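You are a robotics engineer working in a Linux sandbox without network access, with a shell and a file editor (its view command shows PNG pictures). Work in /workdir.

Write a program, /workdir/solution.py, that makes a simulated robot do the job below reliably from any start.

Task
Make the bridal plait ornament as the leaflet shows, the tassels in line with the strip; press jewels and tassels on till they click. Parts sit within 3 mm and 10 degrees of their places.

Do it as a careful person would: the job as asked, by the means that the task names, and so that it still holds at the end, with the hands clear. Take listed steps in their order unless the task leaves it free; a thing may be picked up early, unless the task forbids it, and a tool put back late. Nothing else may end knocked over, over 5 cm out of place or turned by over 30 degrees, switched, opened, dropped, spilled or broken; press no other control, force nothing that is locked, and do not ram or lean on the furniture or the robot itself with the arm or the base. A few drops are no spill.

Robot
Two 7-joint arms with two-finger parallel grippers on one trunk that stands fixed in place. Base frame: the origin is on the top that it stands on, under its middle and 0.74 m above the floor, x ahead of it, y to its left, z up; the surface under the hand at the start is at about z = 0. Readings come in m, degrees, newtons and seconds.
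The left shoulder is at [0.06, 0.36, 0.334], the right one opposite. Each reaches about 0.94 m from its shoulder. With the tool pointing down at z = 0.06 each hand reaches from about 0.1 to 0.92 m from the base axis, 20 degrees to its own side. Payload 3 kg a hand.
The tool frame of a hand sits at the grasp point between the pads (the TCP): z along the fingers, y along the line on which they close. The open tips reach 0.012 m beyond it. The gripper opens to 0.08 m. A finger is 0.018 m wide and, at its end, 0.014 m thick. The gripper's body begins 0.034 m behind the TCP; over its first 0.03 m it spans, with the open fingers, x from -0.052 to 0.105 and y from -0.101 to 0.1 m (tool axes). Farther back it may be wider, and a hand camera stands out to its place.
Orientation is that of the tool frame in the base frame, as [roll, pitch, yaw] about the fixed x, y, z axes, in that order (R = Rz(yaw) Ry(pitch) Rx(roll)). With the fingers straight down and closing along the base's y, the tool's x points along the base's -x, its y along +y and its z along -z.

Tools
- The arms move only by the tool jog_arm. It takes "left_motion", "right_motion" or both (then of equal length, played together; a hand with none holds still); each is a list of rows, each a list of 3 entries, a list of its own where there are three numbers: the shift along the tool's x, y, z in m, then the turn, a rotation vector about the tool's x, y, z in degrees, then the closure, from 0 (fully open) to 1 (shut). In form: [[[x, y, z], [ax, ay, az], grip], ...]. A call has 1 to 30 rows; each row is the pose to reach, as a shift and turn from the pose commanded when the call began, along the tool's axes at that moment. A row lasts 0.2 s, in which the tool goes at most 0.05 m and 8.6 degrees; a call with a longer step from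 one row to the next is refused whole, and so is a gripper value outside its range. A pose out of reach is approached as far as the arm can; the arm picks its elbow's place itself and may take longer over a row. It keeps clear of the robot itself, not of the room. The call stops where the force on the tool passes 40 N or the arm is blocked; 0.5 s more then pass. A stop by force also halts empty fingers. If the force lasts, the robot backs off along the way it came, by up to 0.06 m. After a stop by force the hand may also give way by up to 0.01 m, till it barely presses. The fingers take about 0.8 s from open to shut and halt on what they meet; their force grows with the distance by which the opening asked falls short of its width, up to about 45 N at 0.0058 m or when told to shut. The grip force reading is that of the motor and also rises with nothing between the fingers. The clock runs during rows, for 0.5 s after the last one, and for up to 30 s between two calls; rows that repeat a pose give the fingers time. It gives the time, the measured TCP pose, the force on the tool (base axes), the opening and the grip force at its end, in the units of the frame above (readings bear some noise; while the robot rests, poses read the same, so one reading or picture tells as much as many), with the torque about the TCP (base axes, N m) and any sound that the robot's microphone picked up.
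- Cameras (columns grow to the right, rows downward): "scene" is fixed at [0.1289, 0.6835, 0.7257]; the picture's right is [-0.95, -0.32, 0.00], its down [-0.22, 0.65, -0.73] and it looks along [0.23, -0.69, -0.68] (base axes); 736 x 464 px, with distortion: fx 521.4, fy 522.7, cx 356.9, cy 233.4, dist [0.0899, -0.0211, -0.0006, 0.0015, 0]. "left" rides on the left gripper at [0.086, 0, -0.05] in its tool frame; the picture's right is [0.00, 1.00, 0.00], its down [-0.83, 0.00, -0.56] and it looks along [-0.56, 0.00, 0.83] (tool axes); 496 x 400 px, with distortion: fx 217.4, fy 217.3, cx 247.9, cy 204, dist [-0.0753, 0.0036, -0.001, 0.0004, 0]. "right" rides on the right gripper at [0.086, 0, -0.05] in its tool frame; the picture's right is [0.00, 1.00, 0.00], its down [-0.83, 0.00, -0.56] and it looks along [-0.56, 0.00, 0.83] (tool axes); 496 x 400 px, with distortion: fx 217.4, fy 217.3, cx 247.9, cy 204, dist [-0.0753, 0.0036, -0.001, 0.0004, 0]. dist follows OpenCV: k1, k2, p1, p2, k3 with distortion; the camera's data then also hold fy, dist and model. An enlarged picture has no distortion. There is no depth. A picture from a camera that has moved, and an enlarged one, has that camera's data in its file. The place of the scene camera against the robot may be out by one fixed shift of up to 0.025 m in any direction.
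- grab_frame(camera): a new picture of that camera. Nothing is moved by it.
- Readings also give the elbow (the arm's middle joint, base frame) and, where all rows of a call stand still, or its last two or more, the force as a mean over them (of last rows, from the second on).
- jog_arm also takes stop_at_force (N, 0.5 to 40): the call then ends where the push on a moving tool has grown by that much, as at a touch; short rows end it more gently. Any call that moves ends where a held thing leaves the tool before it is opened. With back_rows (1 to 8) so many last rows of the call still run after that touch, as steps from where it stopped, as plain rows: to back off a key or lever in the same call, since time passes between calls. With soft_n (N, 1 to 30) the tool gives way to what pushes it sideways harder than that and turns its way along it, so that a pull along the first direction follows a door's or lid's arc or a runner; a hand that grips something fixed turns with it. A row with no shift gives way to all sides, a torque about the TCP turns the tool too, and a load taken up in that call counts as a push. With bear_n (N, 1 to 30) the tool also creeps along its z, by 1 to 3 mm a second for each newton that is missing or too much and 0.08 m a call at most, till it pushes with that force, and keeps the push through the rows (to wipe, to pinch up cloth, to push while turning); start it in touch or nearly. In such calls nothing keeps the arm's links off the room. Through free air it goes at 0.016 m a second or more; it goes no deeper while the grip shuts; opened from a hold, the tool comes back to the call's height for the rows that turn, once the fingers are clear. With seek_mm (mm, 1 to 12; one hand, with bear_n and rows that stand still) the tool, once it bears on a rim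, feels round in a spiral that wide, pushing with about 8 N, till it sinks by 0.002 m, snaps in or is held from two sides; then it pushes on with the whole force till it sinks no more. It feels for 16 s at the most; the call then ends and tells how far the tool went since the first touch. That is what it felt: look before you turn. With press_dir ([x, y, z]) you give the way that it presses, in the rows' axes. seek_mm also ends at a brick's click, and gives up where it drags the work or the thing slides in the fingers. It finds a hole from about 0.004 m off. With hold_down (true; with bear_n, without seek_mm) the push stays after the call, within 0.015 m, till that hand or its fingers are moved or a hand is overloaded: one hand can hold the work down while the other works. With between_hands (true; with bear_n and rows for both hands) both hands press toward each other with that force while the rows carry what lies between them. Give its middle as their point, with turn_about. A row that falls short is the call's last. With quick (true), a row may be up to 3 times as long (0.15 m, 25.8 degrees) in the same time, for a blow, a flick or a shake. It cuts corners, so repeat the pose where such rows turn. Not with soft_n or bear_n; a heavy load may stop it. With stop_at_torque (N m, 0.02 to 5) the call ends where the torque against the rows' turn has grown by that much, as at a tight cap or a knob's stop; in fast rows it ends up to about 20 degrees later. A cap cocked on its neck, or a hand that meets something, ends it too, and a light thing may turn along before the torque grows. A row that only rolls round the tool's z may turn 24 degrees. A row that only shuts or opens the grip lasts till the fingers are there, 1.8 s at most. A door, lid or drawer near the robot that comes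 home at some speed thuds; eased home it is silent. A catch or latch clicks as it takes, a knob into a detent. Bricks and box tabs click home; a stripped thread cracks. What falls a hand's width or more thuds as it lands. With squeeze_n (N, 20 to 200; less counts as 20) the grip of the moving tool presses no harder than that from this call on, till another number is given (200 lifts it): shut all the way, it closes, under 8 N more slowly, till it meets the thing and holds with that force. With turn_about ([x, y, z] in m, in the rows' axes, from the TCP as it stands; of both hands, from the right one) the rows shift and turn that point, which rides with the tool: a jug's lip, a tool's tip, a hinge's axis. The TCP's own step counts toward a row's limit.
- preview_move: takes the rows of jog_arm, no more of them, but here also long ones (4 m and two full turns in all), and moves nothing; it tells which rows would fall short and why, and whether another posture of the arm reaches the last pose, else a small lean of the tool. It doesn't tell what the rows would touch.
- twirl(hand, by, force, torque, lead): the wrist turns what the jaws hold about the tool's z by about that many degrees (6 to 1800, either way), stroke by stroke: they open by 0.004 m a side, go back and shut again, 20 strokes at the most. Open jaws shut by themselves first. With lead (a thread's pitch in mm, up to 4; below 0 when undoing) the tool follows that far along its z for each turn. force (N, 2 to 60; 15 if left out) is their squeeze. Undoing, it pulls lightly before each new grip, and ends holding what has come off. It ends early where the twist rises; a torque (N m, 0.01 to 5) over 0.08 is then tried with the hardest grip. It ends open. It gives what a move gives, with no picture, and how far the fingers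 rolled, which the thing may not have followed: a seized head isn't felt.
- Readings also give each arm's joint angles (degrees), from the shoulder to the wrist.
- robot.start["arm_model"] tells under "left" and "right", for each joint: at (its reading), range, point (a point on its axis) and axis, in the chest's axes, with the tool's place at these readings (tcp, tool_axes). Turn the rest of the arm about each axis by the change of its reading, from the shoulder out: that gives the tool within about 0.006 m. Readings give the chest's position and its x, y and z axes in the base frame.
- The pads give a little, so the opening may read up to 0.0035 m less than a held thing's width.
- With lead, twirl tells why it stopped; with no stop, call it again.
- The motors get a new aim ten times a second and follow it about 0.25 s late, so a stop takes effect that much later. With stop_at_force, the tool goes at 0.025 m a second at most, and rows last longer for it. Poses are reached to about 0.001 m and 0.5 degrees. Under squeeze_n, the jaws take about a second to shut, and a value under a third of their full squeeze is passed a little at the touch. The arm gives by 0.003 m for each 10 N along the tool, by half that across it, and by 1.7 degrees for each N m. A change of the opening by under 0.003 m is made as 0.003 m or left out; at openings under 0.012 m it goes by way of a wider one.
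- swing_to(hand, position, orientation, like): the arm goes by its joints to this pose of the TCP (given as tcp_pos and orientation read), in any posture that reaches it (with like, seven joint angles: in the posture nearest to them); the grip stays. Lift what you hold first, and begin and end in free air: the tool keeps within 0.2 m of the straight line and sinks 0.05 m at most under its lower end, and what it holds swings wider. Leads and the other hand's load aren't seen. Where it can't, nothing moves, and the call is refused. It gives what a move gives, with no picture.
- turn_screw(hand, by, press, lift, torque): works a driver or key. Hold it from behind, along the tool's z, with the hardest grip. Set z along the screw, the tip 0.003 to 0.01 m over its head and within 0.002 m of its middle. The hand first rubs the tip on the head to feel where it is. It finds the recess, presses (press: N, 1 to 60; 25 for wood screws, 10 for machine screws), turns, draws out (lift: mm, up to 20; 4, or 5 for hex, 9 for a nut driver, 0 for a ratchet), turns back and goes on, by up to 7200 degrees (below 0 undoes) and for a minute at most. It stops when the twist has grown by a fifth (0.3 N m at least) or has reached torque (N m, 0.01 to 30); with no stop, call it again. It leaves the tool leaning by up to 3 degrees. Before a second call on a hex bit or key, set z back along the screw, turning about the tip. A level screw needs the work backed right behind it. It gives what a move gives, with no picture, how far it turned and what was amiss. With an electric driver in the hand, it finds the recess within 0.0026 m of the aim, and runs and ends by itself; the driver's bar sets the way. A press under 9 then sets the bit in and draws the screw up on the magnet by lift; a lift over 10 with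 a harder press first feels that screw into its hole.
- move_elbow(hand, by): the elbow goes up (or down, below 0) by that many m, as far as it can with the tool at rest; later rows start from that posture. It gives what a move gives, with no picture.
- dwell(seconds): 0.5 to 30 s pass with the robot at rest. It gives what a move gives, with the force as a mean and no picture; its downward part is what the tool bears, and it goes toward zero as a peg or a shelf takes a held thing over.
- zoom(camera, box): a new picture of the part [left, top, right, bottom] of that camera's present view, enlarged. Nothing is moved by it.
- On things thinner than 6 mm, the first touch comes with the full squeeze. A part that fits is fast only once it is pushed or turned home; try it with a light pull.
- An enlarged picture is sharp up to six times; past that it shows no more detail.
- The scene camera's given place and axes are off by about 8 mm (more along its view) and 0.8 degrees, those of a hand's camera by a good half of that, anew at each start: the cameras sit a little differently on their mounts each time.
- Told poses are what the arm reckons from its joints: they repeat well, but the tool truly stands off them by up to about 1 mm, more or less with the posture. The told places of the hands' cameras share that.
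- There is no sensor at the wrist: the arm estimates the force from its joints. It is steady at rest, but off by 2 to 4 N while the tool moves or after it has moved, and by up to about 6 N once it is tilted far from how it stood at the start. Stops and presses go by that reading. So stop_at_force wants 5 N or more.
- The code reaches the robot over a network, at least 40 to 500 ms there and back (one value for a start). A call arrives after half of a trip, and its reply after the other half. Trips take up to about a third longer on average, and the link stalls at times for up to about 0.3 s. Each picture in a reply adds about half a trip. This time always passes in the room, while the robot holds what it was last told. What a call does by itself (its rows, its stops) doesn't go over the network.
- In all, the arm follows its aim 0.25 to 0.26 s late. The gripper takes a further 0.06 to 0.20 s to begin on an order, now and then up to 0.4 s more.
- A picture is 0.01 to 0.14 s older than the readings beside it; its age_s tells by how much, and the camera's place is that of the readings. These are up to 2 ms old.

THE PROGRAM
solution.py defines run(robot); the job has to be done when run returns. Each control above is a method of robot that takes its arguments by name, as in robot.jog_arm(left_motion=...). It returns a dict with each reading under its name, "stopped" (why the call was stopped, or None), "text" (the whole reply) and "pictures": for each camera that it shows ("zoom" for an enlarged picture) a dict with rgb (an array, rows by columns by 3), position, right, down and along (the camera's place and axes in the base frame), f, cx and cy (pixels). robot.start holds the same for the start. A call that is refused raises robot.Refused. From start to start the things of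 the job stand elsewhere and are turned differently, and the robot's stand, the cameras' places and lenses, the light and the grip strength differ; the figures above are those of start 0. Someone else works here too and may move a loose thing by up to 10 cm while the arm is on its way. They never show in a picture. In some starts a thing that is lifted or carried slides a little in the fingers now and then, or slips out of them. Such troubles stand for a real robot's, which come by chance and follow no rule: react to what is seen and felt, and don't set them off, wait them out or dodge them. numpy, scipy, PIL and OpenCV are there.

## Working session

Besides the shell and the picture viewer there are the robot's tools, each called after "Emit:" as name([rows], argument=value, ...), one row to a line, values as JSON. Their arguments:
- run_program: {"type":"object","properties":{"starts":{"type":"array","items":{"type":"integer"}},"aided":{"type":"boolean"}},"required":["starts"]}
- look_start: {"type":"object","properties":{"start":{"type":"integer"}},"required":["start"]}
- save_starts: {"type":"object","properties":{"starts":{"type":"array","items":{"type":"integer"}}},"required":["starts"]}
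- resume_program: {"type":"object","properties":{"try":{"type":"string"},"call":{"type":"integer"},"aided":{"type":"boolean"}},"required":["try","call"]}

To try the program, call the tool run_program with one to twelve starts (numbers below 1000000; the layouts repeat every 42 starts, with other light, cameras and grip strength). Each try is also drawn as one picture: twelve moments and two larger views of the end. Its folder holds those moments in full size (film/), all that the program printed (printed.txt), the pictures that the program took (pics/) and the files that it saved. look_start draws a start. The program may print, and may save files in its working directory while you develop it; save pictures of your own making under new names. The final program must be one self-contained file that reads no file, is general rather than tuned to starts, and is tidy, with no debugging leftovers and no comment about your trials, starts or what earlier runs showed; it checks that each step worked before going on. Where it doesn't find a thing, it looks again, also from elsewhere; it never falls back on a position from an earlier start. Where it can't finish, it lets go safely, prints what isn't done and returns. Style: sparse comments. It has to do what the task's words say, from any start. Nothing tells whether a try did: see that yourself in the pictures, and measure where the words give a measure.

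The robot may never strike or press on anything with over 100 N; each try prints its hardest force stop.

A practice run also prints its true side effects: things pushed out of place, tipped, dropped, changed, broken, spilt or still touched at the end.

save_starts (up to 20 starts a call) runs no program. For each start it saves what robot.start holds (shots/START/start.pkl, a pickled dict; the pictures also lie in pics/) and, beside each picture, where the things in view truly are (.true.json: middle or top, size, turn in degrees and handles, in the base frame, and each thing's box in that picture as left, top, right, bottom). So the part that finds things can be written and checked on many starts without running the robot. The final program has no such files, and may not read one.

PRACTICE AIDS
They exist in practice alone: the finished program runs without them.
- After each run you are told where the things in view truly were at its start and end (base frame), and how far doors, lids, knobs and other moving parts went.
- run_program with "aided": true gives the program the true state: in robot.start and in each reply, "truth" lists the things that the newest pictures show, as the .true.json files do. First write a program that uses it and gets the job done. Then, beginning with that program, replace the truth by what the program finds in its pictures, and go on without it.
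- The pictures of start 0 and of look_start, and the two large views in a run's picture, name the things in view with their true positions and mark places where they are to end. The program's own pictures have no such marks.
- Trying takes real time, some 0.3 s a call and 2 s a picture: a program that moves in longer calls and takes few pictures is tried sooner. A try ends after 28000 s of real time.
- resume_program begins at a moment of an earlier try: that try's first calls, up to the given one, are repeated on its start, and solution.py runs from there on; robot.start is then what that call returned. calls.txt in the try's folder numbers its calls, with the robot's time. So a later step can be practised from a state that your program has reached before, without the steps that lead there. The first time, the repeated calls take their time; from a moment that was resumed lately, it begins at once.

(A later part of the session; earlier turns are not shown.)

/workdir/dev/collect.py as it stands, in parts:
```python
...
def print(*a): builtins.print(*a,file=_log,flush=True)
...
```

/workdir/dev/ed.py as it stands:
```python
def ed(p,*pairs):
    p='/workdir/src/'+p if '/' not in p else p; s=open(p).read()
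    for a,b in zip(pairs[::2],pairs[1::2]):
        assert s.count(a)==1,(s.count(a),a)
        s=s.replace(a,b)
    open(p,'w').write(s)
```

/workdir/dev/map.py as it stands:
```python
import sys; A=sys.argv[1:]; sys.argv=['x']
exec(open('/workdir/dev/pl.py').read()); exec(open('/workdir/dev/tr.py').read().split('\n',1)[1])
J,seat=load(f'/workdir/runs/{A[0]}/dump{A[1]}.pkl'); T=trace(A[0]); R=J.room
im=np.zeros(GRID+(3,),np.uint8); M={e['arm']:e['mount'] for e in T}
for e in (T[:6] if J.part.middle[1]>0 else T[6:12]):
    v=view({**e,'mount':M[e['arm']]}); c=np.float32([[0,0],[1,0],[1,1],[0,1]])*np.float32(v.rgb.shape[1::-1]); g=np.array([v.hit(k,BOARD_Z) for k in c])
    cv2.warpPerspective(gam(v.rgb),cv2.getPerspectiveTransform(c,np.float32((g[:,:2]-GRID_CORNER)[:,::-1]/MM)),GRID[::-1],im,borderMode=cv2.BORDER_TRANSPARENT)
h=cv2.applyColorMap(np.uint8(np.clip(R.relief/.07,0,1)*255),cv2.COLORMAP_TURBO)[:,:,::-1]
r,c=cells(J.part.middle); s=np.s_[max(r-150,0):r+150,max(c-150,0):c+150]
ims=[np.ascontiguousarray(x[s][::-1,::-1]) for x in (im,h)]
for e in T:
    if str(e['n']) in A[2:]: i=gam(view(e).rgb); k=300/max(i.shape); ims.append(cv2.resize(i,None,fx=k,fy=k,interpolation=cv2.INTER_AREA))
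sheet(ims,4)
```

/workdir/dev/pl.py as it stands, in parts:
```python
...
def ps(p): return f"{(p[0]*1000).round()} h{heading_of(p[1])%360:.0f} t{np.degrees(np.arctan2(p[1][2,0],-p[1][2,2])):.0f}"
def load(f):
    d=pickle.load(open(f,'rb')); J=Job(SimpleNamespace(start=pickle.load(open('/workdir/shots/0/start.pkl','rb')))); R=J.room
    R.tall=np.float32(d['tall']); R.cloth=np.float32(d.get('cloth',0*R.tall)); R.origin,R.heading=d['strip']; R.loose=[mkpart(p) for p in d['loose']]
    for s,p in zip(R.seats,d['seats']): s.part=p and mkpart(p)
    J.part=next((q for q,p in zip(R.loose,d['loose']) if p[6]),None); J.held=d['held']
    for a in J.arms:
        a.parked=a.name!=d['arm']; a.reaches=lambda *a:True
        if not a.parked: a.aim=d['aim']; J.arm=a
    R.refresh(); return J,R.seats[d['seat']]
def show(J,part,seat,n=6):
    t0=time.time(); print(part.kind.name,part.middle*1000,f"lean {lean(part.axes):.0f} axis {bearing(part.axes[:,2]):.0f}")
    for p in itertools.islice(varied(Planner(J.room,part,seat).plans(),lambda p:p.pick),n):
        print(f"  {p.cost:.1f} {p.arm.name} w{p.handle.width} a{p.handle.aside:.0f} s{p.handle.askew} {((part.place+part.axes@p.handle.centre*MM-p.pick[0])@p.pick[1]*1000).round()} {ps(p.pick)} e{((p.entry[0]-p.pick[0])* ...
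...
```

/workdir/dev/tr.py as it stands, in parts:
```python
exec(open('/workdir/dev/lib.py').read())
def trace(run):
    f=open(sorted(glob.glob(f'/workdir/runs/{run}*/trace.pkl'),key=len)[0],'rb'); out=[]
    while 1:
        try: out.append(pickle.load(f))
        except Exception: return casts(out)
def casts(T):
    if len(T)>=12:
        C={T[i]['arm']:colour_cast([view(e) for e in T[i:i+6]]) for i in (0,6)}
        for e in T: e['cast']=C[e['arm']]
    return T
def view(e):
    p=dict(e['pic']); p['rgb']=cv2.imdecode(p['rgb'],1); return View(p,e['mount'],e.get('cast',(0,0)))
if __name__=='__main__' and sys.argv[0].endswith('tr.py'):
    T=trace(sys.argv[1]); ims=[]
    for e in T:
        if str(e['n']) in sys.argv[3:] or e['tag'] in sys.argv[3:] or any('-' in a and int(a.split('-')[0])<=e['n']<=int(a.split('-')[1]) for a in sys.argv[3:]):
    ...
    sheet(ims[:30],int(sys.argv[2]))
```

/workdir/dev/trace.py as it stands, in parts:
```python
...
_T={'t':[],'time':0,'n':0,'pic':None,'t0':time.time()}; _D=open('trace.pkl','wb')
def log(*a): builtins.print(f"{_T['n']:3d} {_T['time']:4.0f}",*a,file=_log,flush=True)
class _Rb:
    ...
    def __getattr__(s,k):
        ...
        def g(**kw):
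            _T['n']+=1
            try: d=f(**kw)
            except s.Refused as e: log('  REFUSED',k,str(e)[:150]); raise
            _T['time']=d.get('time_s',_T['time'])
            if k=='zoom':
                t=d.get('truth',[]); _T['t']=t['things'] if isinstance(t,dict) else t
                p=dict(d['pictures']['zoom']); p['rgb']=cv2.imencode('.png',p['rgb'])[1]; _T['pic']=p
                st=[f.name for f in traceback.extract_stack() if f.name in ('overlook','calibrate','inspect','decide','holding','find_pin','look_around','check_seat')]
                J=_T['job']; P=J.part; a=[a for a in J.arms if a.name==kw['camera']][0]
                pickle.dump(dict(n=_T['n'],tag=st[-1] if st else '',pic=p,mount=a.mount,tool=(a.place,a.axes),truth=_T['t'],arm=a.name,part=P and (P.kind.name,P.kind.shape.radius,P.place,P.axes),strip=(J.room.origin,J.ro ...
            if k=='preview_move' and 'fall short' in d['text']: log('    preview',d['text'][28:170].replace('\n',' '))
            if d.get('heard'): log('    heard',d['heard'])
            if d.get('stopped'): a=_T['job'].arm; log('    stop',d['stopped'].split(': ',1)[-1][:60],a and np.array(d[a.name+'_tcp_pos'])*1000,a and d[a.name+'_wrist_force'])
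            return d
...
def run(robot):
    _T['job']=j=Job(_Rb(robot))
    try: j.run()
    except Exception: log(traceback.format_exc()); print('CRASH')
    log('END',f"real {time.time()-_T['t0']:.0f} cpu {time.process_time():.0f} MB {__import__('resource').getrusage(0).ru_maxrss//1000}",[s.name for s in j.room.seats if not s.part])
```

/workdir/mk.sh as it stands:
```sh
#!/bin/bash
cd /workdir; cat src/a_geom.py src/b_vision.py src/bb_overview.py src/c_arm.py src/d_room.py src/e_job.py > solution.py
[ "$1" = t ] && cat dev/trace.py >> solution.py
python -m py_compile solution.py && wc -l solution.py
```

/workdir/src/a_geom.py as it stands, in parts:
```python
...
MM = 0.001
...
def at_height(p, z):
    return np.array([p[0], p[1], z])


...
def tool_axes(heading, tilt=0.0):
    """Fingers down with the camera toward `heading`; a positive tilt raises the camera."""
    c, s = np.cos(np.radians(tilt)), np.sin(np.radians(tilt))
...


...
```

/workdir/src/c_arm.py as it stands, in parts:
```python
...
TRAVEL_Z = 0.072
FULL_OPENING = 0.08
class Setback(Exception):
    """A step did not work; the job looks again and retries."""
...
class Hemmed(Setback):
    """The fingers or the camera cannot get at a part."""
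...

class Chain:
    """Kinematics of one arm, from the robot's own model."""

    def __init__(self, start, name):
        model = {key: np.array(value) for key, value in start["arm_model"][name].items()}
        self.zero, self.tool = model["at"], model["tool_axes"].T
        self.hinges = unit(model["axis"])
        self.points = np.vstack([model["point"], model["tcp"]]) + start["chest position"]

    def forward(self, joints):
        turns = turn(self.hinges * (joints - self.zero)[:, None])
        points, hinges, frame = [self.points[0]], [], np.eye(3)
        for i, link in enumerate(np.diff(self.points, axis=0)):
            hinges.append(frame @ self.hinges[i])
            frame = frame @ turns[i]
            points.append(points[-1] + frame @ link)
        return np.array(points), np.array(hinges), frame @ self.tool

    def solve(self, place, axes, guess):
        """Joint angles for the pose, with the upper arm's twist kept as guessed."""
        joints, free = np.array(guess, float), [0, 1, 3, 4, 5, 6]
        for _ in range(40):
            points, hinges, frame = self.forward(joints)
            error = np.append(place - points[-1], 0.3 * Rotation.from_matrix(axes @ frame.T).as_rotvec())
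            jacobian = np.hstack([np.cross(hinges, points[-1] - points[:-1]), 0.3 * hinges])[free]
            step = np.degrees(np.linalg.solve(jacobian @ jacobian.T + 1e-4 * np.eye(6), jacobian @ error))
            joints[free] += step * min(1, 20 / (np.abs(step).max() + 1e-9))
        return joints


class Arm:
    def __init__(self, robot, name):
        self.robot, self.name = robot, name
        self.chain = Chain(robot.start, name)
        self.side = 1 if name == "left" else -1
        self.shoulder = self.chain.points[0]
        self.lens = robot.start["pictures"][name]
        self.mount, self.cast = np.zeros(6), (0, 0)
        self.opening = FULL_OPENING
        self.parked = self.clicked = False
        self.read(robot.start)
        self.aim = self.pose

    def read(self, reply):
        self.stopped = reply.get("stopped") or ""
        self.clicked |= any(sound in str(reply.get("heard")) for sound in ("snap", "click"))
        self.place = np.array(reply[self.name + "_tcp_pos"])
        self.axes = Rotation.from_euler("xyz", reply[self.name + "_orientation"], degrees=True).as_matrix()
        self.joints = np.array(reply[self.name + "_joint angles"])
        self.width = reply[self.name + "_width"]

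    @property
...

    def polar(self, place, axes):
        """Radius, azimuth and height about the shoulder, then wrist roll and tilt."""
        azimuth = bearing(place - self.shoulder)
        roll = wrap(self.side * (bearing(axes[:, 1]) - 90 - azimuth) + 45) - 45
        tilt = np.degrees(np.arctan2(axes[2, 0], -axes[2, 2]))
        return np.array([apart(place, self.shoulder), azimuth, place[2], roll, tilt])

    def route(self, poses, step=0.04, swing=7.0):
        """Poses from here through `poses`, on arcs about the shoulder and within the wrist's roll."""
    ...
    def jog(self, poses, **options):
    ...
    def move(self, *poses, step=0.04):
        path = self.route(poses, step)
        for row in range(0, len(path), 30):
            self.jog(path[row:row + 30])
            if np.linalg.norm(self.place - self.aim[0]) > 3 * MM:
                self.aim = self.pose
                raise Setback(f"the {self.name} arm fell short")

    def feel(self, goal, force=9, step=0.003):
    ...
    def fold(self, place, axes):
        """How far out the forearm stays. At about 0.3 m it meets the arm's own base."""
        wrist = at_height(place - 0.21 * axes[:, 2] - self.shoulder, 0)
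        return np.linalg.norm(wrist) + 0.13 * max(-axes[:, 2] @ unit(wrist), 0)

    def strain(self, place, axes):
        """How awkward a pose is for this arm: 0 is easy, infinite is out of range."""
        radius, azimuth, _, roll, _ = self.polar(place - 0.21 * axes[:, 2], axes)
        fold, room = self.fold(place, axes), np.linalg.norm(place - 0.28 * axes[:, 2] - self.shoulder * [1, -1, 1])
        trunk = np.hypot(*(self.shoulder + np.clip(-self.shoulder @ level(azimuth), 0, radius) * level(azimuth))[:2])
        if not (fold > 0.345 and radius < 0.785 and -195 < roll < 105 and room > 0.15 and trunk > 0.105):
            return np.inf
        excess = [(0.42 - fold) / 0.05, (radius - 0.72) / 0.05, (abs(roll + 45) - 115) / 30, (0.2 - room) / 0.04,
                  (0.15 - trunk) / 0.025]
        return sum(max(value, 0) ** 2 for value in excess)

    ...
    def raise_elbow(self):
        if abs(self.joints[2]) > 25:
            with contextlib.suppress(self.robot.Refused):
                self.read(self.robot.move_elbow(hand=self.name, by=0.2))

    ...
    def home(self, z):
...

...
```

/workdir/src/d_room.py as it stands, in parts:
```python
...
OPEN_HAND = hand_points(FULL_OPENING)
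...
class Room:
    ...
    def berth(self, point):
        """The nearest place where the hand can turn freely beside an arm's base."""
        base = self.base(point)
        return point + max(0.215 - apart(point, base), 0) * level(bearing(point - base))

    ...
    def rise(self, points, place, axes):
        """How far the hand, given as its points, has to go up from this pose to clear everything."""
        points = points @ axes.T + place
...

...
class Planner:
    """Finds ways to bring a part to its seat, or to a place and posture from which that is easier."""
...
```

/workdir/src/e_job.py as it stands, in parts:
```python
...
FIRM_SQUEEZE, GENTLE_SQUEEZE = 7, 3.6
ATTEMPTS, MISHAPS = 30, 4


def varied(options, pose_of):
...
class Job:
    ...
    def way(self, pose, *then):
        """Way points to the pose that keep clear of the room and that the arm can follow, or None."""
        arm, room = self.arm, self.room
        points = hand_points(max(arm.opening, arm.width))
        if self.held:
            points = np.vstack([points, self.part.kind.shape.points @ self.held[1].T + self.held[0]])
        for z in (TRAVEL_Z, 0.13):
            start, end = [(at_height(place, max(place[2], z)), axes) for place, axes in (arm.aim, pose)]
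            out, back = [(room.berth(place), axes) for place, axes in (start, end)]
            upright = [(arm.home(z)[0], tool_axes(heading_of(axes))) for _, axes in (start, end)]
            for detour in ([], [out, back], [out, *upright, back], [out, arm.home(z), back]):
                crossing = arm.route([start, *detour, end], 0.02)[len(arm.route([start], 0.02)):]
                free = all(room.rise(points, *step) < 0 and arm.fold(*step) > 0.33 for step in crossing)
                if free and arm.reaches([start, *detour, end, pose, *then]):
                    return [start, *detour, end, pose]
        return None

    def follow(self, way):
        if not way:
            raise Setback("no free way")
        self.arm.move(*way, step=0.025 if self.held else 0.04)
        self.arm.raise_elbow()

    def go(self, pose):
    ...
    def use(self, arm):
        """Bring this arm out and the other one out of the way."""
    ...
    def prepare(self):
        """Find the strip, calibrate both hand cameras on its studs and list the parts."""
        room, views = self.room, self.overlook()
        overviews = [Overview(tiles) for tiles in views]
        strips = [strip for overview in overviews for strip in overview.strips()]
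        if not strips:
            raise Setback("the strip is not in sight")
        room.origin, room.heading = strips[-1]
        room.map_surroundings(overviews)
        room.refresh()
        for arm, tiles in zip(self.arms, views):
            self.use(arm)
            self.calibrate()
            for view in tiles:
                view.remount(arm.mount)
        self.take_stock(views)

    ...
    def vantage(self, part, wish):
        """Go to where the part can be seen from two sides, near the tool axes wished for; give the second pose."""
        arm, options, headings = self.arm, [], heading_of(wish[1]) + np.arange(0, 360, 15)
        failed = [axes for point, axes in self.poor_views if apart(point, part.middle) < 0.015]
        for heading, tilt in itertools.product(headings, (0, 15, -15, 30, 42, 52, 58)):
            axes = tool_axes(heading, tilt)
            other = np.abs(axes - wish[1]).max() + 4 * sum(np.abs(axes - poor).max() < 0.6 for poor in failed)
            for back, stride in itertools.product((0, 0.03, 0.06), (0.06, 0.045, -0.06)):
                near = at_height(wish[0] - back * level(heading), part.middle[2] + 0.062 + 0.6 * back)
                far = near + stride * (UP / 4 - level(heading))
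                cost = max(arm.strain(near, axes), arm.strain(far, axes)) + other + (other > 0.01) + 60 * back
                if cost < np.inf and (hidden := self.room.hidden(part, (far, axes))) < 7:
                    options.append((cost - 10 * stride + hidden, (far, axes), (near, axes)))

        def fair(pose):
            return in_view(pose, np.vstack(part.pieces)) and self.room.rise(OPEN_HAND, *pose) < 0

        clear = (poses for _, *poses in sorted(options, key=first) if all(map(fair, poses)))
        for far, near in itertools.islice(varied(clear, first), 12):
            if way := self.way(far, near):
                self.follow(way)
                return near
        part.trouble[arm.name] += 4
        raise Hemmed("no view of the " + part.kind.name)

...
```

View /workdir/dev/t.png

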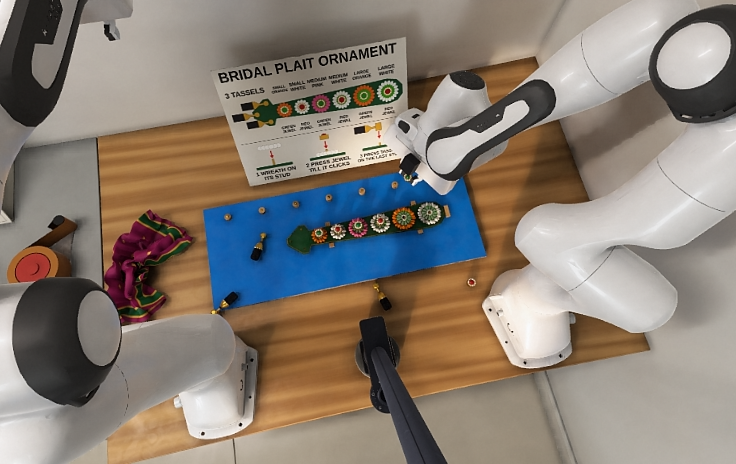

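```bash
cd /workdir && cat > /tmp/m.py <<'E'
import sys,json,re; sys.argv=['x']
exec(open('dev/pl.py').read())
J,seat=load('runs/048_start2032/dump367.pkl'); a=J.arm
c=json.load(open('runs/049_start2032/pics/425_scene.json')); print({k:v for k,v in c.items()})
K=np.array([[c['f'],0,c['cx']],[0,c['fy'],c['cy']],[0,0,1]]); A=np.column_stack([c[k] for k in('right','down','along')])
def hit(px,z):
    r=A@np.append(cv2.undistortPoints(np.float64([[px]]),K,np.array(c['dist'])).ravel(),1); p=np.array(c['position']); return p+r*(z-p[2])/r[2]
for px,z in (((650,350),0),((535,57),0),((487,257),.012),((100,132),0),((108,450),0),((215,310),.012),((600,400),-.74),((570,440),-.74)): print(px,hit(px,z)*1000)
S=pickle.load(open('shots/0/start.pkl','rb')); print(S['arm_model']['right']['range'], a.chain.forward(np.array(S['right_joint angles']))[0][3],S['right_elbow'])
out=[]
for f in sorted(glob.glob('runs/04[0-8]*/log.txt')):
    arm=None
    for l in open(f):
        if m:=re.search(r'cal right .*\] \[ *(\S+) +(\S+)',l): oy=float(m[2])
        if m:=re.search(r' loc (\w) ',l): arm=m[1]
        if arm=='r' and (m:=re.search(r'j\[(.*)\]',l)):
            j=np.array(m[1].split(),float); P,H,_=a.chain.forward(j); out.append((round(P[3,1]*1000-oy),f.split('/')[1],l.split()[0],j))
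for o in sorted(out,key=first)[:10]: print(*o)
print(len(out),np.percentile([o[0] for o in out],[5,25,50]))
E
python /tmp/m.py
```

```text
{'position': [-0.0371, 0.0459, 1.0844], 'right': [-0.1996, -0.9799, 0.0], 'down': [-0.933, 0.19, -0.3056], 'along': [0.2995, -0.061, -0.9521], 'f': 451.5, 'cx': 356.9, 'cy': 233.4, 'fy': 452.7, 'dist': [0.0899, -0.0211, -0.0006, 0.0015, 0], 'model': 'radial', 'age_s': 0.031}
(650, 350) [ -97.21 -614.48    0.  ]
(535, 57) [ 711.29 -614.83    0.  ]
(487, 257) [ 178.05 -320.94   12.  ]
(100, 132) [713.82 585.44   0.  ]
(108, 450) [-61.81 589.7    0.  ]
(215, 310) [182.28 340.92  12.  ]
(600, 400) [-272.32 -819.4  -740.  ]
(570, 440) [-378.92 -665.56 -740.  ]
[[-164.0, 164.0], [-99.0, 99.0], [-164.0, 164.0], [6.0, 174.0], [-164.0, 164.0], [-33.0, 179.0], [-209.0, 119.0]] [ 0.22 -0.31  0.62] [0.2159, -0.3131, 0.617]
-381 045_start1005 558 [  -9.   23.   14.  130.   -6.   61. -175.]
-370 046_start2019 465 [ -17.   12.   30.  156.   71.    2. -102.]
-356 046_start2019 480 [ 16.   9. -16. 159.  10.  13. -33.]
-352 042_start39 625 [ 14.   8.  -8. 160.   5.  13. -28.]
-346 042_start39 534 [  10.    3.    5.  157.   44.   35. -146.]
-325 045_start1005 576 [ 41.  10. -34. 158.  23.  14.  46.]
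-324 041_start33 297 [ 38.  12. -34. 156.  26.  16.  69.]
-323 041_start33 314 [ 40.  12. -36. 156.  27.  16.  69.]
-316 041_start33 284 [ 22.  23. -15. 152.  43.   9.  56.]
-316 048_start2028 364 [   5.   15.   30.  158.   44.   11. -129.]
969 [-248. -191. -141.]
```

```bash
cd /workdir && cat > /tmp/e.py <<'E'
exec(open('dev/ed.py').read())
ed('src/c_arm.py',
'''        self.opening = FULL_OPENING
        self.parked = self.clicked = False
''','''        self.opening, self.wall = FULL_OPENING, -np.inf
        self.parked = self.clicked = False
''',
'''        self.width = reply[self.name + "_width"]
''','''        self.width, self.elbow = reply[self.name + "_width"], reply[self.name + "_elbow"]
''',
'''    def polar(self, place, axes):''','''    def leeway(self, joint):
        """How much farther a joint at this point may go toward the wall on the right."""
        return joint[1] - self.wall - 0.15

    def polar(self, place, axes):''',
'''        path = self.route(poses, step)
        for row in range(0, len(path), 30):
            self.jog(path[row:row + 30])
            if np.linalg.norm(self.place - self.aim[0]) > 3 * MM:
                self.aim = self.pose
                raise Setback(f"the {self.name} arm fell short")
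''','''        """Go through the poses, in stages so short that the elbow cannot drift into the wall."""
        path = self.route(poses, step)
        while path:
            rows = int(np.clip((self.leeway(self.elbow) - 0.02) / (0.7 * step), 2, 30))
            self.jog(path[:rows])
            del path[:rows]
            if np.linalg.norm(self.place - self.aim[0]) > 3 * MM:
                self.aim = self.pose
                raise Setback(f"the {self.name} arm fell short")
            if self.place[2] > 0.06:
                self.raise_elbow()
''',
'''    def strain(self, place, axes):
        """How awkward a pose is for this arm: 0 is easy, infinite is out of range."""
        radius, azimuth, _, roll, _ = self.polar(place - 0.21 * axes[:, 2], axes)
''','''    def passes(self, place, axes):
        return self.fold(place, axes) > 0.33 and self.leeway(wrist_of(place, axes)) > -0.01

    def strain(self, place, axes):
        """How awkward a pose is for this arm: 0 is easy, infinite is out of range."""
        wrist = wrist_of(place, axes)
        radius, azimuth, _, roll, _ = self.polar(wrist, axes)
''',
'''        if not (fold > 0.345 and radius < 0.785 and -195 < roll < 105 and room > 0.15 and trunk > 0.105):
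            return np.inf
        excess = [(0.42 - fold) / 0.05, (radius - 0.72) / 0.05, (abs(roll + 45) - 115) / 30, (0.2 - room) / 0.04,
                  (0.15 - trunk) / 0.025]
''','''        if min(fold - 0.345, 0.785 - radius, 150 - abs(roll + 45), room - 0.15, trunk - 0.105, self.leeway(wrist)) <= 0:
            return np.inf
        excess = [(0.42 - fold) / 0.05, (radius - 0.72) / 0.05, (abs(roll + 45) - 115) / 30, (0.2 - room) / 0.04,
                  (0.15 - trunk) / 0.025, (0.1 - self.leeway(wrist)) / 0.05]
''',
'''        wrist = at_height(place - 0.21 * axes[:, 2] - self.shoulder, 0)''','''        wrist = at_height(wrist_of(place, axes) - self.shoulder, 0)''',
'''class Chain:''','''def wrist_of(place, axes):
    return place - 0.21 * axes[:, 2]


class Chain:''',
'''        if abs(self.joints[2]) > 25:
''','''        if abs(self.joints[2]) > (25 if self.leeway(self.elbow) > 0.06 else 12):
''')
ed('src/d_room.py',
'''        """The nearest place where the hand can turn freely beside an arm's base."""
        base = self.base(point)
''','''        """The nearest place where the hand can turn freely, away from an arm's base and the leaflet."""
        base, point = self.base(point), np.array([min(point[0], self.origin[0] + 0.03), *point[1:]])
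''')
ed('src/e_job.py',
'''        for z in (TRAVEL_Z, 0.13):''','''        for z in (TRAVEL_Z, 0.13, 0.33):''',
'''arm.fold(*step) > 0.33 for''','''arm.passes(*step) for''',
'''        for arm, tiles in zip(self.arms, views):
            self.use(arm)
''','''        for arm, tiles in zip(self.arms, views):
            arm.wall = room.origin[1] - STRIP_TO_WALL
            self.use(arm)
''',
'''        self.arm.move(*way, step=0.025 if self.held else 0.04)
        self.arm.raise_elbow()
''','''        self.arm.move(*way, step=0.025 if self.held else 0.04)
''',
'''ATTEMPTS, MISHAPS = 30, 4
''','''ATTEMPTS, MISHAPS = 30, 4
STRIP_TO_WALL = 0.57
''')
ed('dev/trace.py','''            if d.get('heard')''','''            if d.get('right_elbow') is not None and (J:=_T.get('job')) and not J.arms[1].parked and k!='swing_to' and (lw:=J.arms[1].leeway(d['right_elbow']))<0.04: log('    ELBOW',k,round(lw,3),d['right_joint angles'])
            if k=='move_elbow': _T['el']=_T.get('el',0)+1
            if d.get('heard')''',"log('END',","log('END',_T.get('el'),")
ed('dev/pl.py',"a.parked=a.name!=d['arm'];","a.wall=R.origin[1]-STRIP_TO_WALL; a.parked=a.name!=d['arm'];")
E
python /tmp/e.py && ./mk.sh t; cat dev/sum.py dev/mc.py; cat > /tmp/m.py <<'E'
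import sys; sys.argv=['x']
exec(open('dev/pl.py').read())
J,seat=load('runs/048_start2031/dump530.pkl'); a=J.arm; print([ps(p) for p in J.way(a.home(.2))]); Planner(J.room,J.part,seat)
w=J.way((np.array([.526,.164,.072]),tool_axes(91,-15))); print(w and [ps(p) for p in w])
J,seat=load('runs/048_start2031/dump351.pkl'); show(J,J.part,seat)
E
python /tmp/m.py
```

```text
1753 solution.py
import sys,glob,re
# condensed log: only seats with something unusual
for f in sorted(glob.glob(f'/workdir/runs/{sys.argv[1]}*/log.txt')):
    L=['','']+open(f).read().split('\n'); print('#####',f.split('/')[3],L[-2][:200])
    blocks=[[]]
    for l in L:
        if ' == ' in l: blocks.append([])
        blocks[-1].append(l)
    for b in blocks:
        out=[]
        for l in b:
            n=l.split()[0] if l.split() else ''
            if 'SETBACK' in l: out.append(f"{n}:{l.split('SETBACK ')[1].split(' |')[0][:70]}")
            elif 'RELAY' in l: m=re.search(r'w(\S+) .*?h(\d+) t(\S+) ->.*h(\d+) t(\S+)',l); out.append(f"{n}:relay(w{m[1]} t{m[3]}>{m[5]})")
            elif 'slide(tool)' in l:
                v=[float(x) for x in l.split('[')[1].split(']')[0].split()]; t=re.search(r'tilt (\d+)/(\d+)',l)
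                if max(map(abs,v))>1.6 or abs(int(t[1])-int(t[2]))>3: out.append(f"{n}:slide{v}t{t[1]}")
            elif ' loc ' in l and 'true-est' in l:
                v=[float(x) for x in l.split('true-est [')[1].split(']')[0].split()]; a=int(re.search(r'lean (\d+)',l)[1]); t=int(re.search(r'tilt (\d+)',l)[1])
                if max(map(abs,v))>1.7 or abs(a-t)>8: out.append(f"{n}:LOC{v} {a}/{t}")
            elif 'REFUSED' in l or 'Error' in l or ('heard' in l and 'snap' not in l): out.append(l.strip()[:110])
        st=sum(' stop the force' in l for l in b); tk=sum('FIT' in l for l in b); pv=sum('preview' in l for l in b)
        if st>2: out.append(f'stops={st}')
        if tk>1: out.append(f'fits={tk}')
        if pv>3: out.append(f'previews={pv}')
        if out: print(' ',re.sub(r' +\(real.*| on stud','',b[0].split('== ')[-1])[:22],'|','; '.join(out)[:int(sys.argv[2]) if sys.argv[2:] else 600])
import sys; A=sys.argv[1:]; sys.argv=['x']
exec(open('/workdir/dev/pl.py').read())
J,seat=load('/workdir/runs/040_start33/dump552.pkl'); R=J.room
kind=TASSEL if A[0]=='t' else JEWEL
if kind is JEWEL: seat=R.seats[8]; seat.part=None
rng=np.random.default_rng(int(A[2]) if A[2:] else 0); n=bad=0; costs=[]
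while n<int(A[1]):
    R.loose=[]; R.refresh()
    roll=rng.choice([0,0,108,-108,72,-72] if kind is TASSEL else [0,90,180]); yaw=rng.uniform(-180,180)
    axes=turn(yaw*UP)@turn([roll,0,0]); m=np.array([rng.uniform(.15,.22),rng.uniform(.12,.44),0])
    p=Part(kind,None if kind is TASSEL else seat.colour,m,axes,1); P=np.vstack(p.pieces); p.place[2]-=P[:,2].min(); P=np.vstack(p.pieces)
    if R.relief[cells(P)].max()>0 or np.hypot(*(P-R.base(m))[:,:2].T).min()<0.09: continue
    R.loose=[p]; n+=1; t0=time.time()
    pl=next(Planner(R,p,seat).plans(),None)
    if not pl or pl.handle.aside or pl.handle.askew: bad+=not pl; print('NONE' if not pl else f'a{pl.handle.aside} s{pl.handle.askew} w{pl.handle.width} {pl.cost:.1f}',(m*1000).round()[:2],round(yaw),roll,f'd{apart(m,R.base(m)):.3f} {time.time()-t0:.1f}s')
print(bad,n)
['[528. 168. 330.] h347 t0', '[ 290. -100.  330.] h110 t0', '[ 290. -100.  200.] h110 t0']
['[528. 168. 330.] h347 t0', '[526. 164. 330.] h91 t-15', '[526. 164.  72.] h91 t-15']
jewel [ 261.61 -486.14    9.  ] lean 0 axis 0
  10.1 left w20 a0 s0 [1. 0. 9.] [ 262. -483.   16.] h90 t-25 e[ 0.  0. 26.] -> False [ 270. -247.   28.] h90 t-25 0.6s
  10.4 left w20 a0 s0 [1. 0. 9.] [ 261. -483.   16.] h105 t-25 e[ 0.  0. 26.] -> False [ 269. -247.   28.] h120 t-25 0.8s
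  10.7 left w20 a0 s0 [ 5.  0. 15.] [ 262. -482.   23.] h90 t-33 e[ 0.  0. 26.] -> False [ 270. -246.   34.] h90 t-33 0.9s
  11.1 right w20 a0 s0 [-3. -0. 12.] [ 265. -488.   20.] h150 t30 e[ 0.  0. 26.] -> False [ 273. -248.   30.] h210 t30 1.0s
  11.0 left w20 a0 s0 [ 5. -0. 15.] [ 263. -482.   23.] h75 t-33 e[ 0.  0. 26.] -> False [ 270. -246.   34.] h90 t-33 1.0s
  10.9 right w20 a0 s0 [-3. -0. 12.] [ 265. -487.   20.] h165 t30 e[ 0.  0. 26.] -> False [ 273. -248.   30.] h210 t30 1.0s
```

```bash
cd /workdir && cat > /tmp/m.py <<'E'
import sys; sys.argv=['x']
exec(open('dev/pl.py').read())
J,seat=load('runs/048_start2031/dump530.pkl'); a=J.arm; s=(at_height(a.aim[0],.13),a.aim[1])
for p in a.route([s,(J.room.berth(s[0]),s[1]),a.home(.2)])[:12]: print(ps(p),round(J.room.rise(OPEN_HAND,*p),3),round(a.fold(*p),3))
E
python /tmp/m.py; python dev/map.py 048_start2031 530
```

```text
[528. 168. 100.] h347 t0 -0.051 0.506
[528. 168. 130.] h347 t0 -0.08 0.506
[491. 165. 130.] h347 t0 0.02 0.473
[454. 163. 130.] h347 t0 -0.082 0.44
[417. 165. 130.] h347 t0 -0.104 0.407
[382. 168. 130.] h347 t0 -0.104 0.375
[382. 154. 134.] h354 t0 -0.108 0.382
[382. 139. 138.] h1 t0 -0.112 0.39
[381. 125. 142.] h8 t0 -0.116 0.398
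[379. 110. 146.] h14 t0 -0.12 0.406
[377.  95. 149.] h21 t0 -0.124 0.413
[375.  80. 153.] h28 t0 -0.128 0.421
```

View /workdir/dev/t.png

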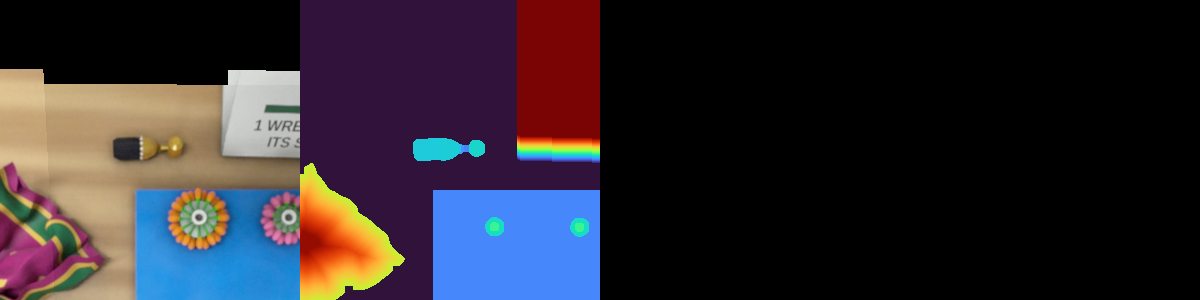

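```bash
cd /workdir && cat > /tmp/e.py <<'E'
exec(open('dev/ed.py').read())
ed('src/e_job.py','''        raise Hemmed("no view of the " + part.kind.name)''','''        raise (Hemmed if sum(part.trouble.values()) > 4 else Setback)(f"no view of the {part.kind.name}")''')
ed('dev/sum.py',"        if st>2: out.append(f'stops={st}')","        if st>3: out.append(f'stops={st}')\n        if el:=[(float(l.split()[4]),l.split()[0]) for l in b if 'ELBOW' in l]: out.append(f'elbow={min(el)}')",
"max(map(abs,v))>1.6 or","max(map(abs,v))>2.2 or","max(map(abs,v))>1.7 or abs(a-t)>8","max(map(abs,v))>2.2 or abs(a-t)>18")
E
python /tmp/e.py && ./mk.sh t
```

```text
1753 solution.py
```

Emit:
run_program(starts=[2031,2032,2033,2034,2035,2036], aided=true)

```text
start 2031: the program ran to its end; ended at 980 s after 617 calls; force stops 0; side effects: none; picture: runs/050_start2031/film.png
truly, at the start (base frame, m): large bud wreath middle [0.448, -0.113, 0.028], turned -90.0 degrees; large bud wreath middle [0.448, 0.142, 0.028], turned -59.0 degrees; medium bud wreath middle [0.448, -0.283, 0.028], turned -28.0 degrees; medium bud wreath middle [0.448, 0.057, 0.028], turned 3.0 degrees; small bud wreath middle [0.448, -0.198, 0.028], turned 34.0 degrees; small bud wreath middle [0.448, -0.028, 0.028], turned 65.0 degrees; jewel middle [0.263, -0.482, 0.007], turned -56.0 degrees; jewel middle [0.198, -0.276, 0.007], turned -133.0 degrees; jewel middle [0.264, -0.246, 0.019], turned 52.0 degrees; jewel middle [0.2, -0.179, 0.007], turned 48.0 degrees; jewel middle [0.313, 0.063, 0.019], turned 3.0 degrees; jewel middle [0.34, -0.435, 0.019], turned 58.0 degrees; tassel middle [0.17, 0.16, 0.01], turned 94.0 degrees; tassel middle [0.235, 0.047, 0.022], turned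 147.0 degrees; tassel middle [0.525, 0.19, 0.01], turned -88.0 degrees; plait ornament leaflet middle [0.611, -0.098, 0.133], turned -92.0 degrees
truly, at the end (base frame, m): large bud wreath middle [0.353, -0.334, 0.025], turned -118.0 degrees; large bud wreath middle [0.353, -0.27, 0.025], turned -118.0 degrees; medium bud wreath middle [0.353, -0.211, 0.025], turned -73.0 degrees; medium bud wreath middle [0.354, -0.156, 0.025], turned -42.0 degrees; small bud wreath middle [0.354, -0.105, 0.025], turned 79.0 degrees; small bud wreath middle [0.353, -0.059, 0.025], turned 109.0 degrees; jewel middle [0.353, -0.21, 0.038], turned 1.0 degrees; jewel middle [0.353, -0.155, 0.038], turned -88.0 degrees; jewel middle [0.353, -0.105, 0.038], turned 66.0 degrees; jewel middle [0.353, -0.059, 0.038], turned 138.0 degrees; jewel middle [0.353, -0.334, 0.038], turned -172.0 degrees; jewel middle [0.353, -0.27, 0.038], turned 102.0 degrees; tassel middle [0.327, 0.011, 0.031], turned -89.0 degrees; tassel middle [0.353, 0.041, 0.031], turned -90.0 degrees; tassel middle [0.379, 0.011, 0.031], turned -89.0 degrees
The ornament is complete.

start 2032: the program ran to its end; ended at 869 s after 595 calls; force stops 0; side effects: none; picture: runs/050_start2032/film.png
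truly, at the start (base frame, m): large bud wreath middle [0.398, 0.037, 0.028], turned -90.0 degrees; large bud wreath middle [0.398, 0.292, 0.028], turned -59.0 degrees; medium bud wreath middle [0.398, -0.133, 0.028], turned -28.0 degrees; medium bud wreath middle [0.398, 0.207, 0.028], turned 3.0 degrees; small bud wreath middle [0.398, -0.048, 0.028], turned 34.0 degrees; small bud wreath middle [0.398, 0.122, 0.028], turned 65.0 degrees; jewel middle [0.238, 0.231, 0.019], turned 152.0 degrees; jewel middle [0.128, -0.089, 0.007], turned -75.0 degrees; jewel middle [0.232, -0.287, 0.019], turned 124.0 degrees; jewel middle [0.151, 0.048, 0.007], turned 144.0 degrees; jewel middle [0.119, -0.255, 0.007], turned 56.0 degrees; jewel middle [0.177, -0.353, 0.01], turned 132.0 degrees; tassel middle [0.306, 0.226, 0.022], turned -30.0 degrees; tassel middle [0.13, -0.039, 0.01], turned 17.0 degrees; tassel middle [0.184, 0.324, 0.022], turned 123.0 degrees; silk kerchief middle [0.313, 0.509, 0.026], its own corners [[0.205, 0.49, 0.064], [0.225, 0.605, 0.0], [0.453, 0.471, 0.001], [0.363, 0.385, 0.036]], 27% lying open
truly, at the end (base frame, m): large bud wreath middle [0.302, -0.197, 0.025], turned -120.0 degrees; large bud wreath middle [0.303, -0.133, 0.025], turned -103.0 degrees; medium bud wreath middle [0.303, -0.074, 0.025], turned 17.0 degrees; medium bud wreath middle [0.303, -0.019, 0.025], turned -12.0 degrees; small bud wreath middle [0.304, 0.032, 0.025], turned 4.0 degrees; small bud wreath middle [0.303, 0.078, 0.025], turned 79.0 degrees; jewel middle [0.303, 0.032, 0.038], turned 122.0 degrees; jewel middle [0.303, -0.019, 0.038], turned -15.0 degrees; jewel middle [0.303, -0.074, 0.038], turned 154.0 degrees; jewel middle [0.304, 0.078, 0.038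], turned 84.0 degrees; jewel middle [0.302, -0.197, 0.038], turned 76.0 degrees; jewel middle [0.303, -0.133, 0.038], turned -2.0 degrees; tassel middle [0.304, 0.177, 0.031], turned -91.0 degrees; tassel middle [0.278, 0.147, 0.031], turned -90.0 degrees; tassel middle [0.33, 0.147, 0.031], turned -90.0 degrees
The ornament is complete.

start 2033: the program ran to its end; ended at 832 s after 595 calls; force stops 0; side effects: none; picture: runs/050_start2033/film.png
truly, at the start (base frame, m): large bud wreath middle [0.448, 0.087, 0.028], turned -90.0 degrees; large bud wreath middle [0.448, 0.342, 0.028], turned -59.0 degrees; medium bud wreath middle [0.448, -0.083, 0.028], turned -28.0 degrees; medium bud wreath middle [0.448, 0.257, 0.028], turned 3.0 degrees; small bud wreath middle [0.448, 0.002, 0.028], turned 34.0 degrees; small bud wreath middle [0.448, 0.172, 0.028], turned 65.0 degrees; jewel middle [0.17, -0.051, 0.007], turned -46.0 degrees; jewel middle [0.229, 0.059, 0.019], turned -140.0 degrees; jewel middle [0.207, -0.124, 0.01], turned -89.0 degrees; jewel middle [0.446, -0.163, 0.019], turned 6.0 degrees; jewel middle [0.201, 0.104, 0.007], turned 36.0 degrees; tassel middle [0.162, 0.27, 0.01], turned 132.0 degrees; tassel middle [0.246, 0.382, 0.022], turned 70.0 degrees; tassel middle [0.268, 0.132, 0.022], turned -94.0 degrees; plait ornament leaflet middle [0.607, 0.093, 0.133], turned -92.0 degrees; plait strip middle [0.353, 0.01, 0.025], turned -90.0 degrees
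truly, at the end (base frame, m): large bud wreath middle [0.354, -0.149, 0.025], turned -135.0 degrees; large bud wreath middle [0.353, -0.085, 0.025], turned -118.0 degrees; medium bud wreath middle [0.352, -0.025, 0.025], turned 2.0 degrees; medium bud wreath middle [0.351, 0.029, 0.025], turned 48.0 degrees; small bud wreath middle [0.351, 0.08, 0.025], turned 93.0 degrees; small bud wreath middle [0.351, 0.126, 0.025], turned 111.0 degrees; jewel middle [0.353, -0.149, 0.038], turned -46.0 degrees; jewel middle [0.352, 0.03, 0.038], turned -15.0 degrees; jewel middle [0.351, 0.08, 0.038], turned -155.0 degrees; jewel middle [0.353, -0.085, 0.038], turned 106.0 degrees; jewel middle [0.352, -0.025, 0.038], turned 10.0 degrees; jewel middle [0.351, 0.126, 0.038], turned -26.0 degrees; tassel middle [0.324, 0.195, 0.031], turned -89.0 degrees; tassel middle [0.376, 0.196, 0.031], turned -88.0 degrees; tassel middle [0.35, 0.226, 0.031], turned -89.0 degrees
The ornament is complete.

start 2034: the program ran to its end; ended at 786 s after 623 calls; force stops 0; side effects: none; picture: runs/050_start2034/film.png
truly, at the start (base frame, m): large bud wreath middle [0.448, 0.087, 0.028], turned -90.0 degrees; large bud wreath middle [0.448, 0.342, 0.028], turned -59.0 degrees; medium bud wreath middle [0.448, -0.083, 0.028], turned -28.0 degrees; medium bud wreath middle [0.448, 0.257, 0.028], turned 3.0 degrees; small bud wreath middle [0.448, 0.002, 0.028], turned 34.0 degrees; small bud wreath middle [0.448, 0.172, 0.028], turned 65.0 degrees; jewel middle [0.419, -0.193, 0.019], turned -48.0 degrees; jewel middle [0.385, 0.444, 0.007], turned -166.0 degrees; jewel middle [0.168, -0.202, 0.007], turned 161.0 degrees; jewel middle [0.203, -0.186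, 0.011], turned 89.0 degrees; jewel middle [0.176, 0.174, 0.007], turned 47.0 degrees; jewel middle [0.166, -0.062, 0.007], turned 20.0 degrees; tassel middle [0.246, 0.381, 0.022], turned 89.0 degrees; tassel middle [0.232, 0.219, 0.022], turned 61.0 degrees; tassel middle [0.327, 0.31, 0.022], turned 7.0 degrees; plait ornament leaflet middle [0.602, 0.086, 0.133], turned -91.0 degrees
truly, at the end (base frame, m): large bud wreath middle [0.352, -0.149, 0.025], turned -135.0 degrees; large bud wreath middle [0.353, -0.086, 0.025], turned -120.0 degrees; medium bud wreath middle [0.352, -0.026, 0.025], turned 17.0 degrees; medium bud wreath middle [0.353, 0.028, 0.025], turned 47.0 degrees; small bud wreath middle [0.353, 0.079, 0.025], turned 93.0 degrees; small bud wreath middle [0.354, 0.125, 0.025], turned 109.0 degrees; jewel middle [0.353, -0.026, 0.038], turned -48.0 degrees; jewel middle [0.353, -0.086, 0.038], turned 99.0 degrees; jewel middle [0.352, -0.15, 0.038], turned 176.0 degrees; jewel middle [0.353, 0.029, 0.038], turned 131.0 degrees; jewel middle [0.353, 0.079, 0.038], turned 20.0 degrees; jewel middle [0.353, 0.125, 0.038], turned 50.0 degrees; tassel middle [0.379, 0.195, 0.031], turned -90.0 degrees; tassel middle [0.327, 0.195, 0.031], turned -90.0 degrees; tassel middle [0.353, 0.225, 0.031], turned -89.0 degrees
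The ornament is complete.

start 2035: the program ran to its end; ended at 666 s after 504 calls; force stops 0; side effects: none; picture: runs/050_start2035/film.png
truly, at the start (base frame, m): large bud wreath middle [0.448, -0.013, 0.028], turned -90.0 degrees; large bud wreath middle [0.448, 0.242, 0.028], turned -59.0 degrees; medium bud wreath middle [0.448, -0.183, 0.028], turned -28.0 degrees; medium bud wreath middle [0.448, 0.157, 0.028], turned 3.0 degrees; small bud wreath middle [0.448, -0.098, 0.028], turned 34.0 degrees; small bud wreath middle [0.448, 0.072, 0.028], turned 65.0 degrees; jewel middle [0.254, 0.079, 0.019], turned -41.0 degrees; jewel middle [0.204, -0.304, 0.007], turned 71.0 degrees; jewel middle [0.329, -0.374, 0.007], turned -36.0 degrees; jewel middle [0.401, -0.322, 0.019], turned -168.0 degrees; jewel middle [0.205, -0.214, 0.007], turned 14.0 degrees; jewel middle [0.466, -0.253, 0.019], turned -156.0 degrees; tassel middle [0.274, 0.265, 0.022], turned 159.0 degrees; tassel middle [0.18, 0.226, 0.01], turned 62.0 degrees; tassel middle [0.198, -0.004, 0.017], turned -23.0 degrees; plait ornament leaflet middle [0.618, -0.01, 0.133], turned -92.0 degrees
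truly, at the end (base frame, m): large bud wreath middle [0.352, -0.248, 0.025], turned -135.0 degrees; large bud wreath middle [0.352, -0.184, 0.025], turned -103.0 degrees; medium bud wreath middle [0.351, -0.125, 0.025], turned 2.0 degrees; medium bud wreath middle [0.351, -0.07, 0.025], turned 34.0 degrees; small bud wreath middle [0.351, -0.019, 0.025], turned 79.0 degrees; small bud wreath middle [0.35, 0.027, 0.025], turned 33.0 degrees; jewel middle [0.351, -0.019, 0.038], turned -56.0 degrees; jewel middle [0.352, -0.184, 0.038], turned 142.0 degrees; jewel middle [0.353, -0.248, 0.038], turned -37.0 degrees; jewel middle [0.352, -0.069, 0.038], turned -123.0 degrees; jewel middle [0.352, -0.124, 0.038], turned 89.0 degrees; jewel middle [0.351, 0.027, 0.038], turned -157.0 degrees; tassel middle [0.35, 0.127, 0.031], turned -89.0 degrees; tassel middle [0.377, 0.097, 0.031], turned -90.0 degrees; tassel middle [0.323, 0.096, 0.031], turned -87.0 degrees
The ornament is complete.

start 2036: the program ran to its end; ended at 818 s after 590 calls; force stops 0; side effects: none; picture: runs/050_start2036/film.png
truly, at the start (base frame, m): large bud wreath middle [0.448, -0.013, 0.028], turned -90.0 degrees; large bud wreath middle [0.448, 0.242, 0.028], turned -59.0 degrees; medium bud wreath middle [0.448, -0.183, 0.028], turned -28.0 degrees; medium bud wreath middle [0.448, 0.157, 0.028], turned 3.0 degrees; small bud wreath middle [0.448, -0.098, 0.028], turned 34.0 degrees; small bud wreath middle [0.448, 0.072, 0.028], turned 65.0 degrees; jewel middle [0.206, -0.343, 0.01], turned -97.0 degrees; jewel middle [0.384, 0.163, 0.019], turned -137.0 degrees; jewel middle [0.172, -0.124, 0.007], turned 89.0 degrees; jewel middle [0.178, 0.026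, 0.007], turned 143.0 degrees; jewel middle [0.259, -0.393, 0.007], turned -72.0 degrees; jewel middle [0.198, -0.216, 0.007], turned 6.0 degrees; tassel middle [0.214, 0.24, 0.02], turned -154.0 degrees; tassel middle [0.325, 0.16, 0.022], turned 120.0 degrees; tassel middle [0.27, 0.045, 0.022], turned -68.0 degrees; plait ornament leaflet middle [0.61, -0.001, 0.133], turned -89.0 degrees
truly, at the end (base frame, m): large bud wreath middle [0.353, -0.247, 0.025], turned -150.0 degrees; large bud wreath middle [0.353, -0.183, 0.025], turned -103.0 degrees; medium bud wreath middle [0.353, -0.124, 0.025], turned 16.0 degrees; medium bud wreath middle [0.353, -0.068, 0.025], turned 47.0 degrees; small bud wreath middle [0.353, -0.018, 0.025], turned 79.0 degrees; small bud wreath middle [0.353, 0.028, 0.025], turned 112.0 degrees; jewel middle [0.353, -0.124, 0.038], turned -48.0 degrees; jewel middle [0.353, 0.028, 0.038], turned -151.0 degrees; jewel middle [0.353, -0.018, 0.038], turned 105.0 degrees; jewel middle [0.353, -0.069, 0.038], turned 99.0 degrees; jewel middle [0.353, -0.247, 0.038], turned 45.0 degrees; jewel middle [0.353, -0.183, 0.038], turned 64.0 degrees; tassel middle [0.379, 0.098, 0.031], turned -91.0 degrees; tassel middle [0.353, 0.127, 0.031], turned -91.0 degrees; tassel middle [0.327, 0.097, 0.031], turned -91.0 degrees
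The ornament is complete.
```

```bash
cd /workdir && python dev/sum.py 050 400
```

```text
##### 050_start2031 617  980 END 27 real 857 cpu 59 MB 521 []
  red jewel 4 | 309:Setback no view of the jewel; 331:relay(w20 t30>30); 354:Lost the jewel is not where it was
  red jewel 6 | 440:Obstructed no click; fits=2; previews=12
  tassel 2 | 536:slide[0.4, -2.4, 1.2]t3
  tassel 3 | 561:Slipped stopped in row 6 (left hand): the held thing left the tool; th; 577:relay(w68.5 t-33>42); fits=2
##### 050_start2032 595  869 END 29 real 772 cpu 52 MB 520 []
  green jewel 5 | 374:relay(w20 t52>-25)
  red jewel 6 | 450:relay(w20 t58>58)
  tassel 3 | 554:relay(w20 t-30>-25)
##### 050_start2033 595  832 END 25 real 803 cpu 64 MB 521 []
  green jewel 5 | 368:relay(w20 t-15>52)
  tassel 2 | 460:relay(w20 t-15>-15); 464:Slipped stopped in row 8 (right hand): the held thing left the tool; t; 478:relay(w20 t-25>-15); 501:relay(w68.5 t-33>52)
  tassel 3 | 549:relay(w68.5 t-15>-15)
##### 050_start2034 623  786 END 24 real 761 cpu 55 MB 520 []
  red jewel 2 | 299:Lost the jewel is not where it was
  green jewel 3 | 347:relay(w20 t0>52)
  green jewel 5 | 428:relay(w20 t-33>52); 446:relay(w20 t0>52)
  tassel 3 | 573:relay(w68.5 t0>0)
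##### 050_start2035 504  666 END 13 real 614 cpu 43 MB 520 []
  tassel 2 | 418:relay(w13.5 t15>0)
  tassel 3 | 462:relay(w68.5 t-15>-15)
##### 050_start2036 590  818 END 19 real 771 cpu 61 MB 521 []
  red jewel 4 | 348:relay(w20 t-30>-33); 365:relay(w20 t42>-25)
  red jewel 6 | 425:relay(w20 t-33>52); 442:relay(w20 t0>52)
  tassel 1 | 488:relay(w20 t0>0)
  tassel 3 | 548:LOC[-1.5, 0.9, -0.2] 162/18; 552:relay(w20 t0>-15)
```

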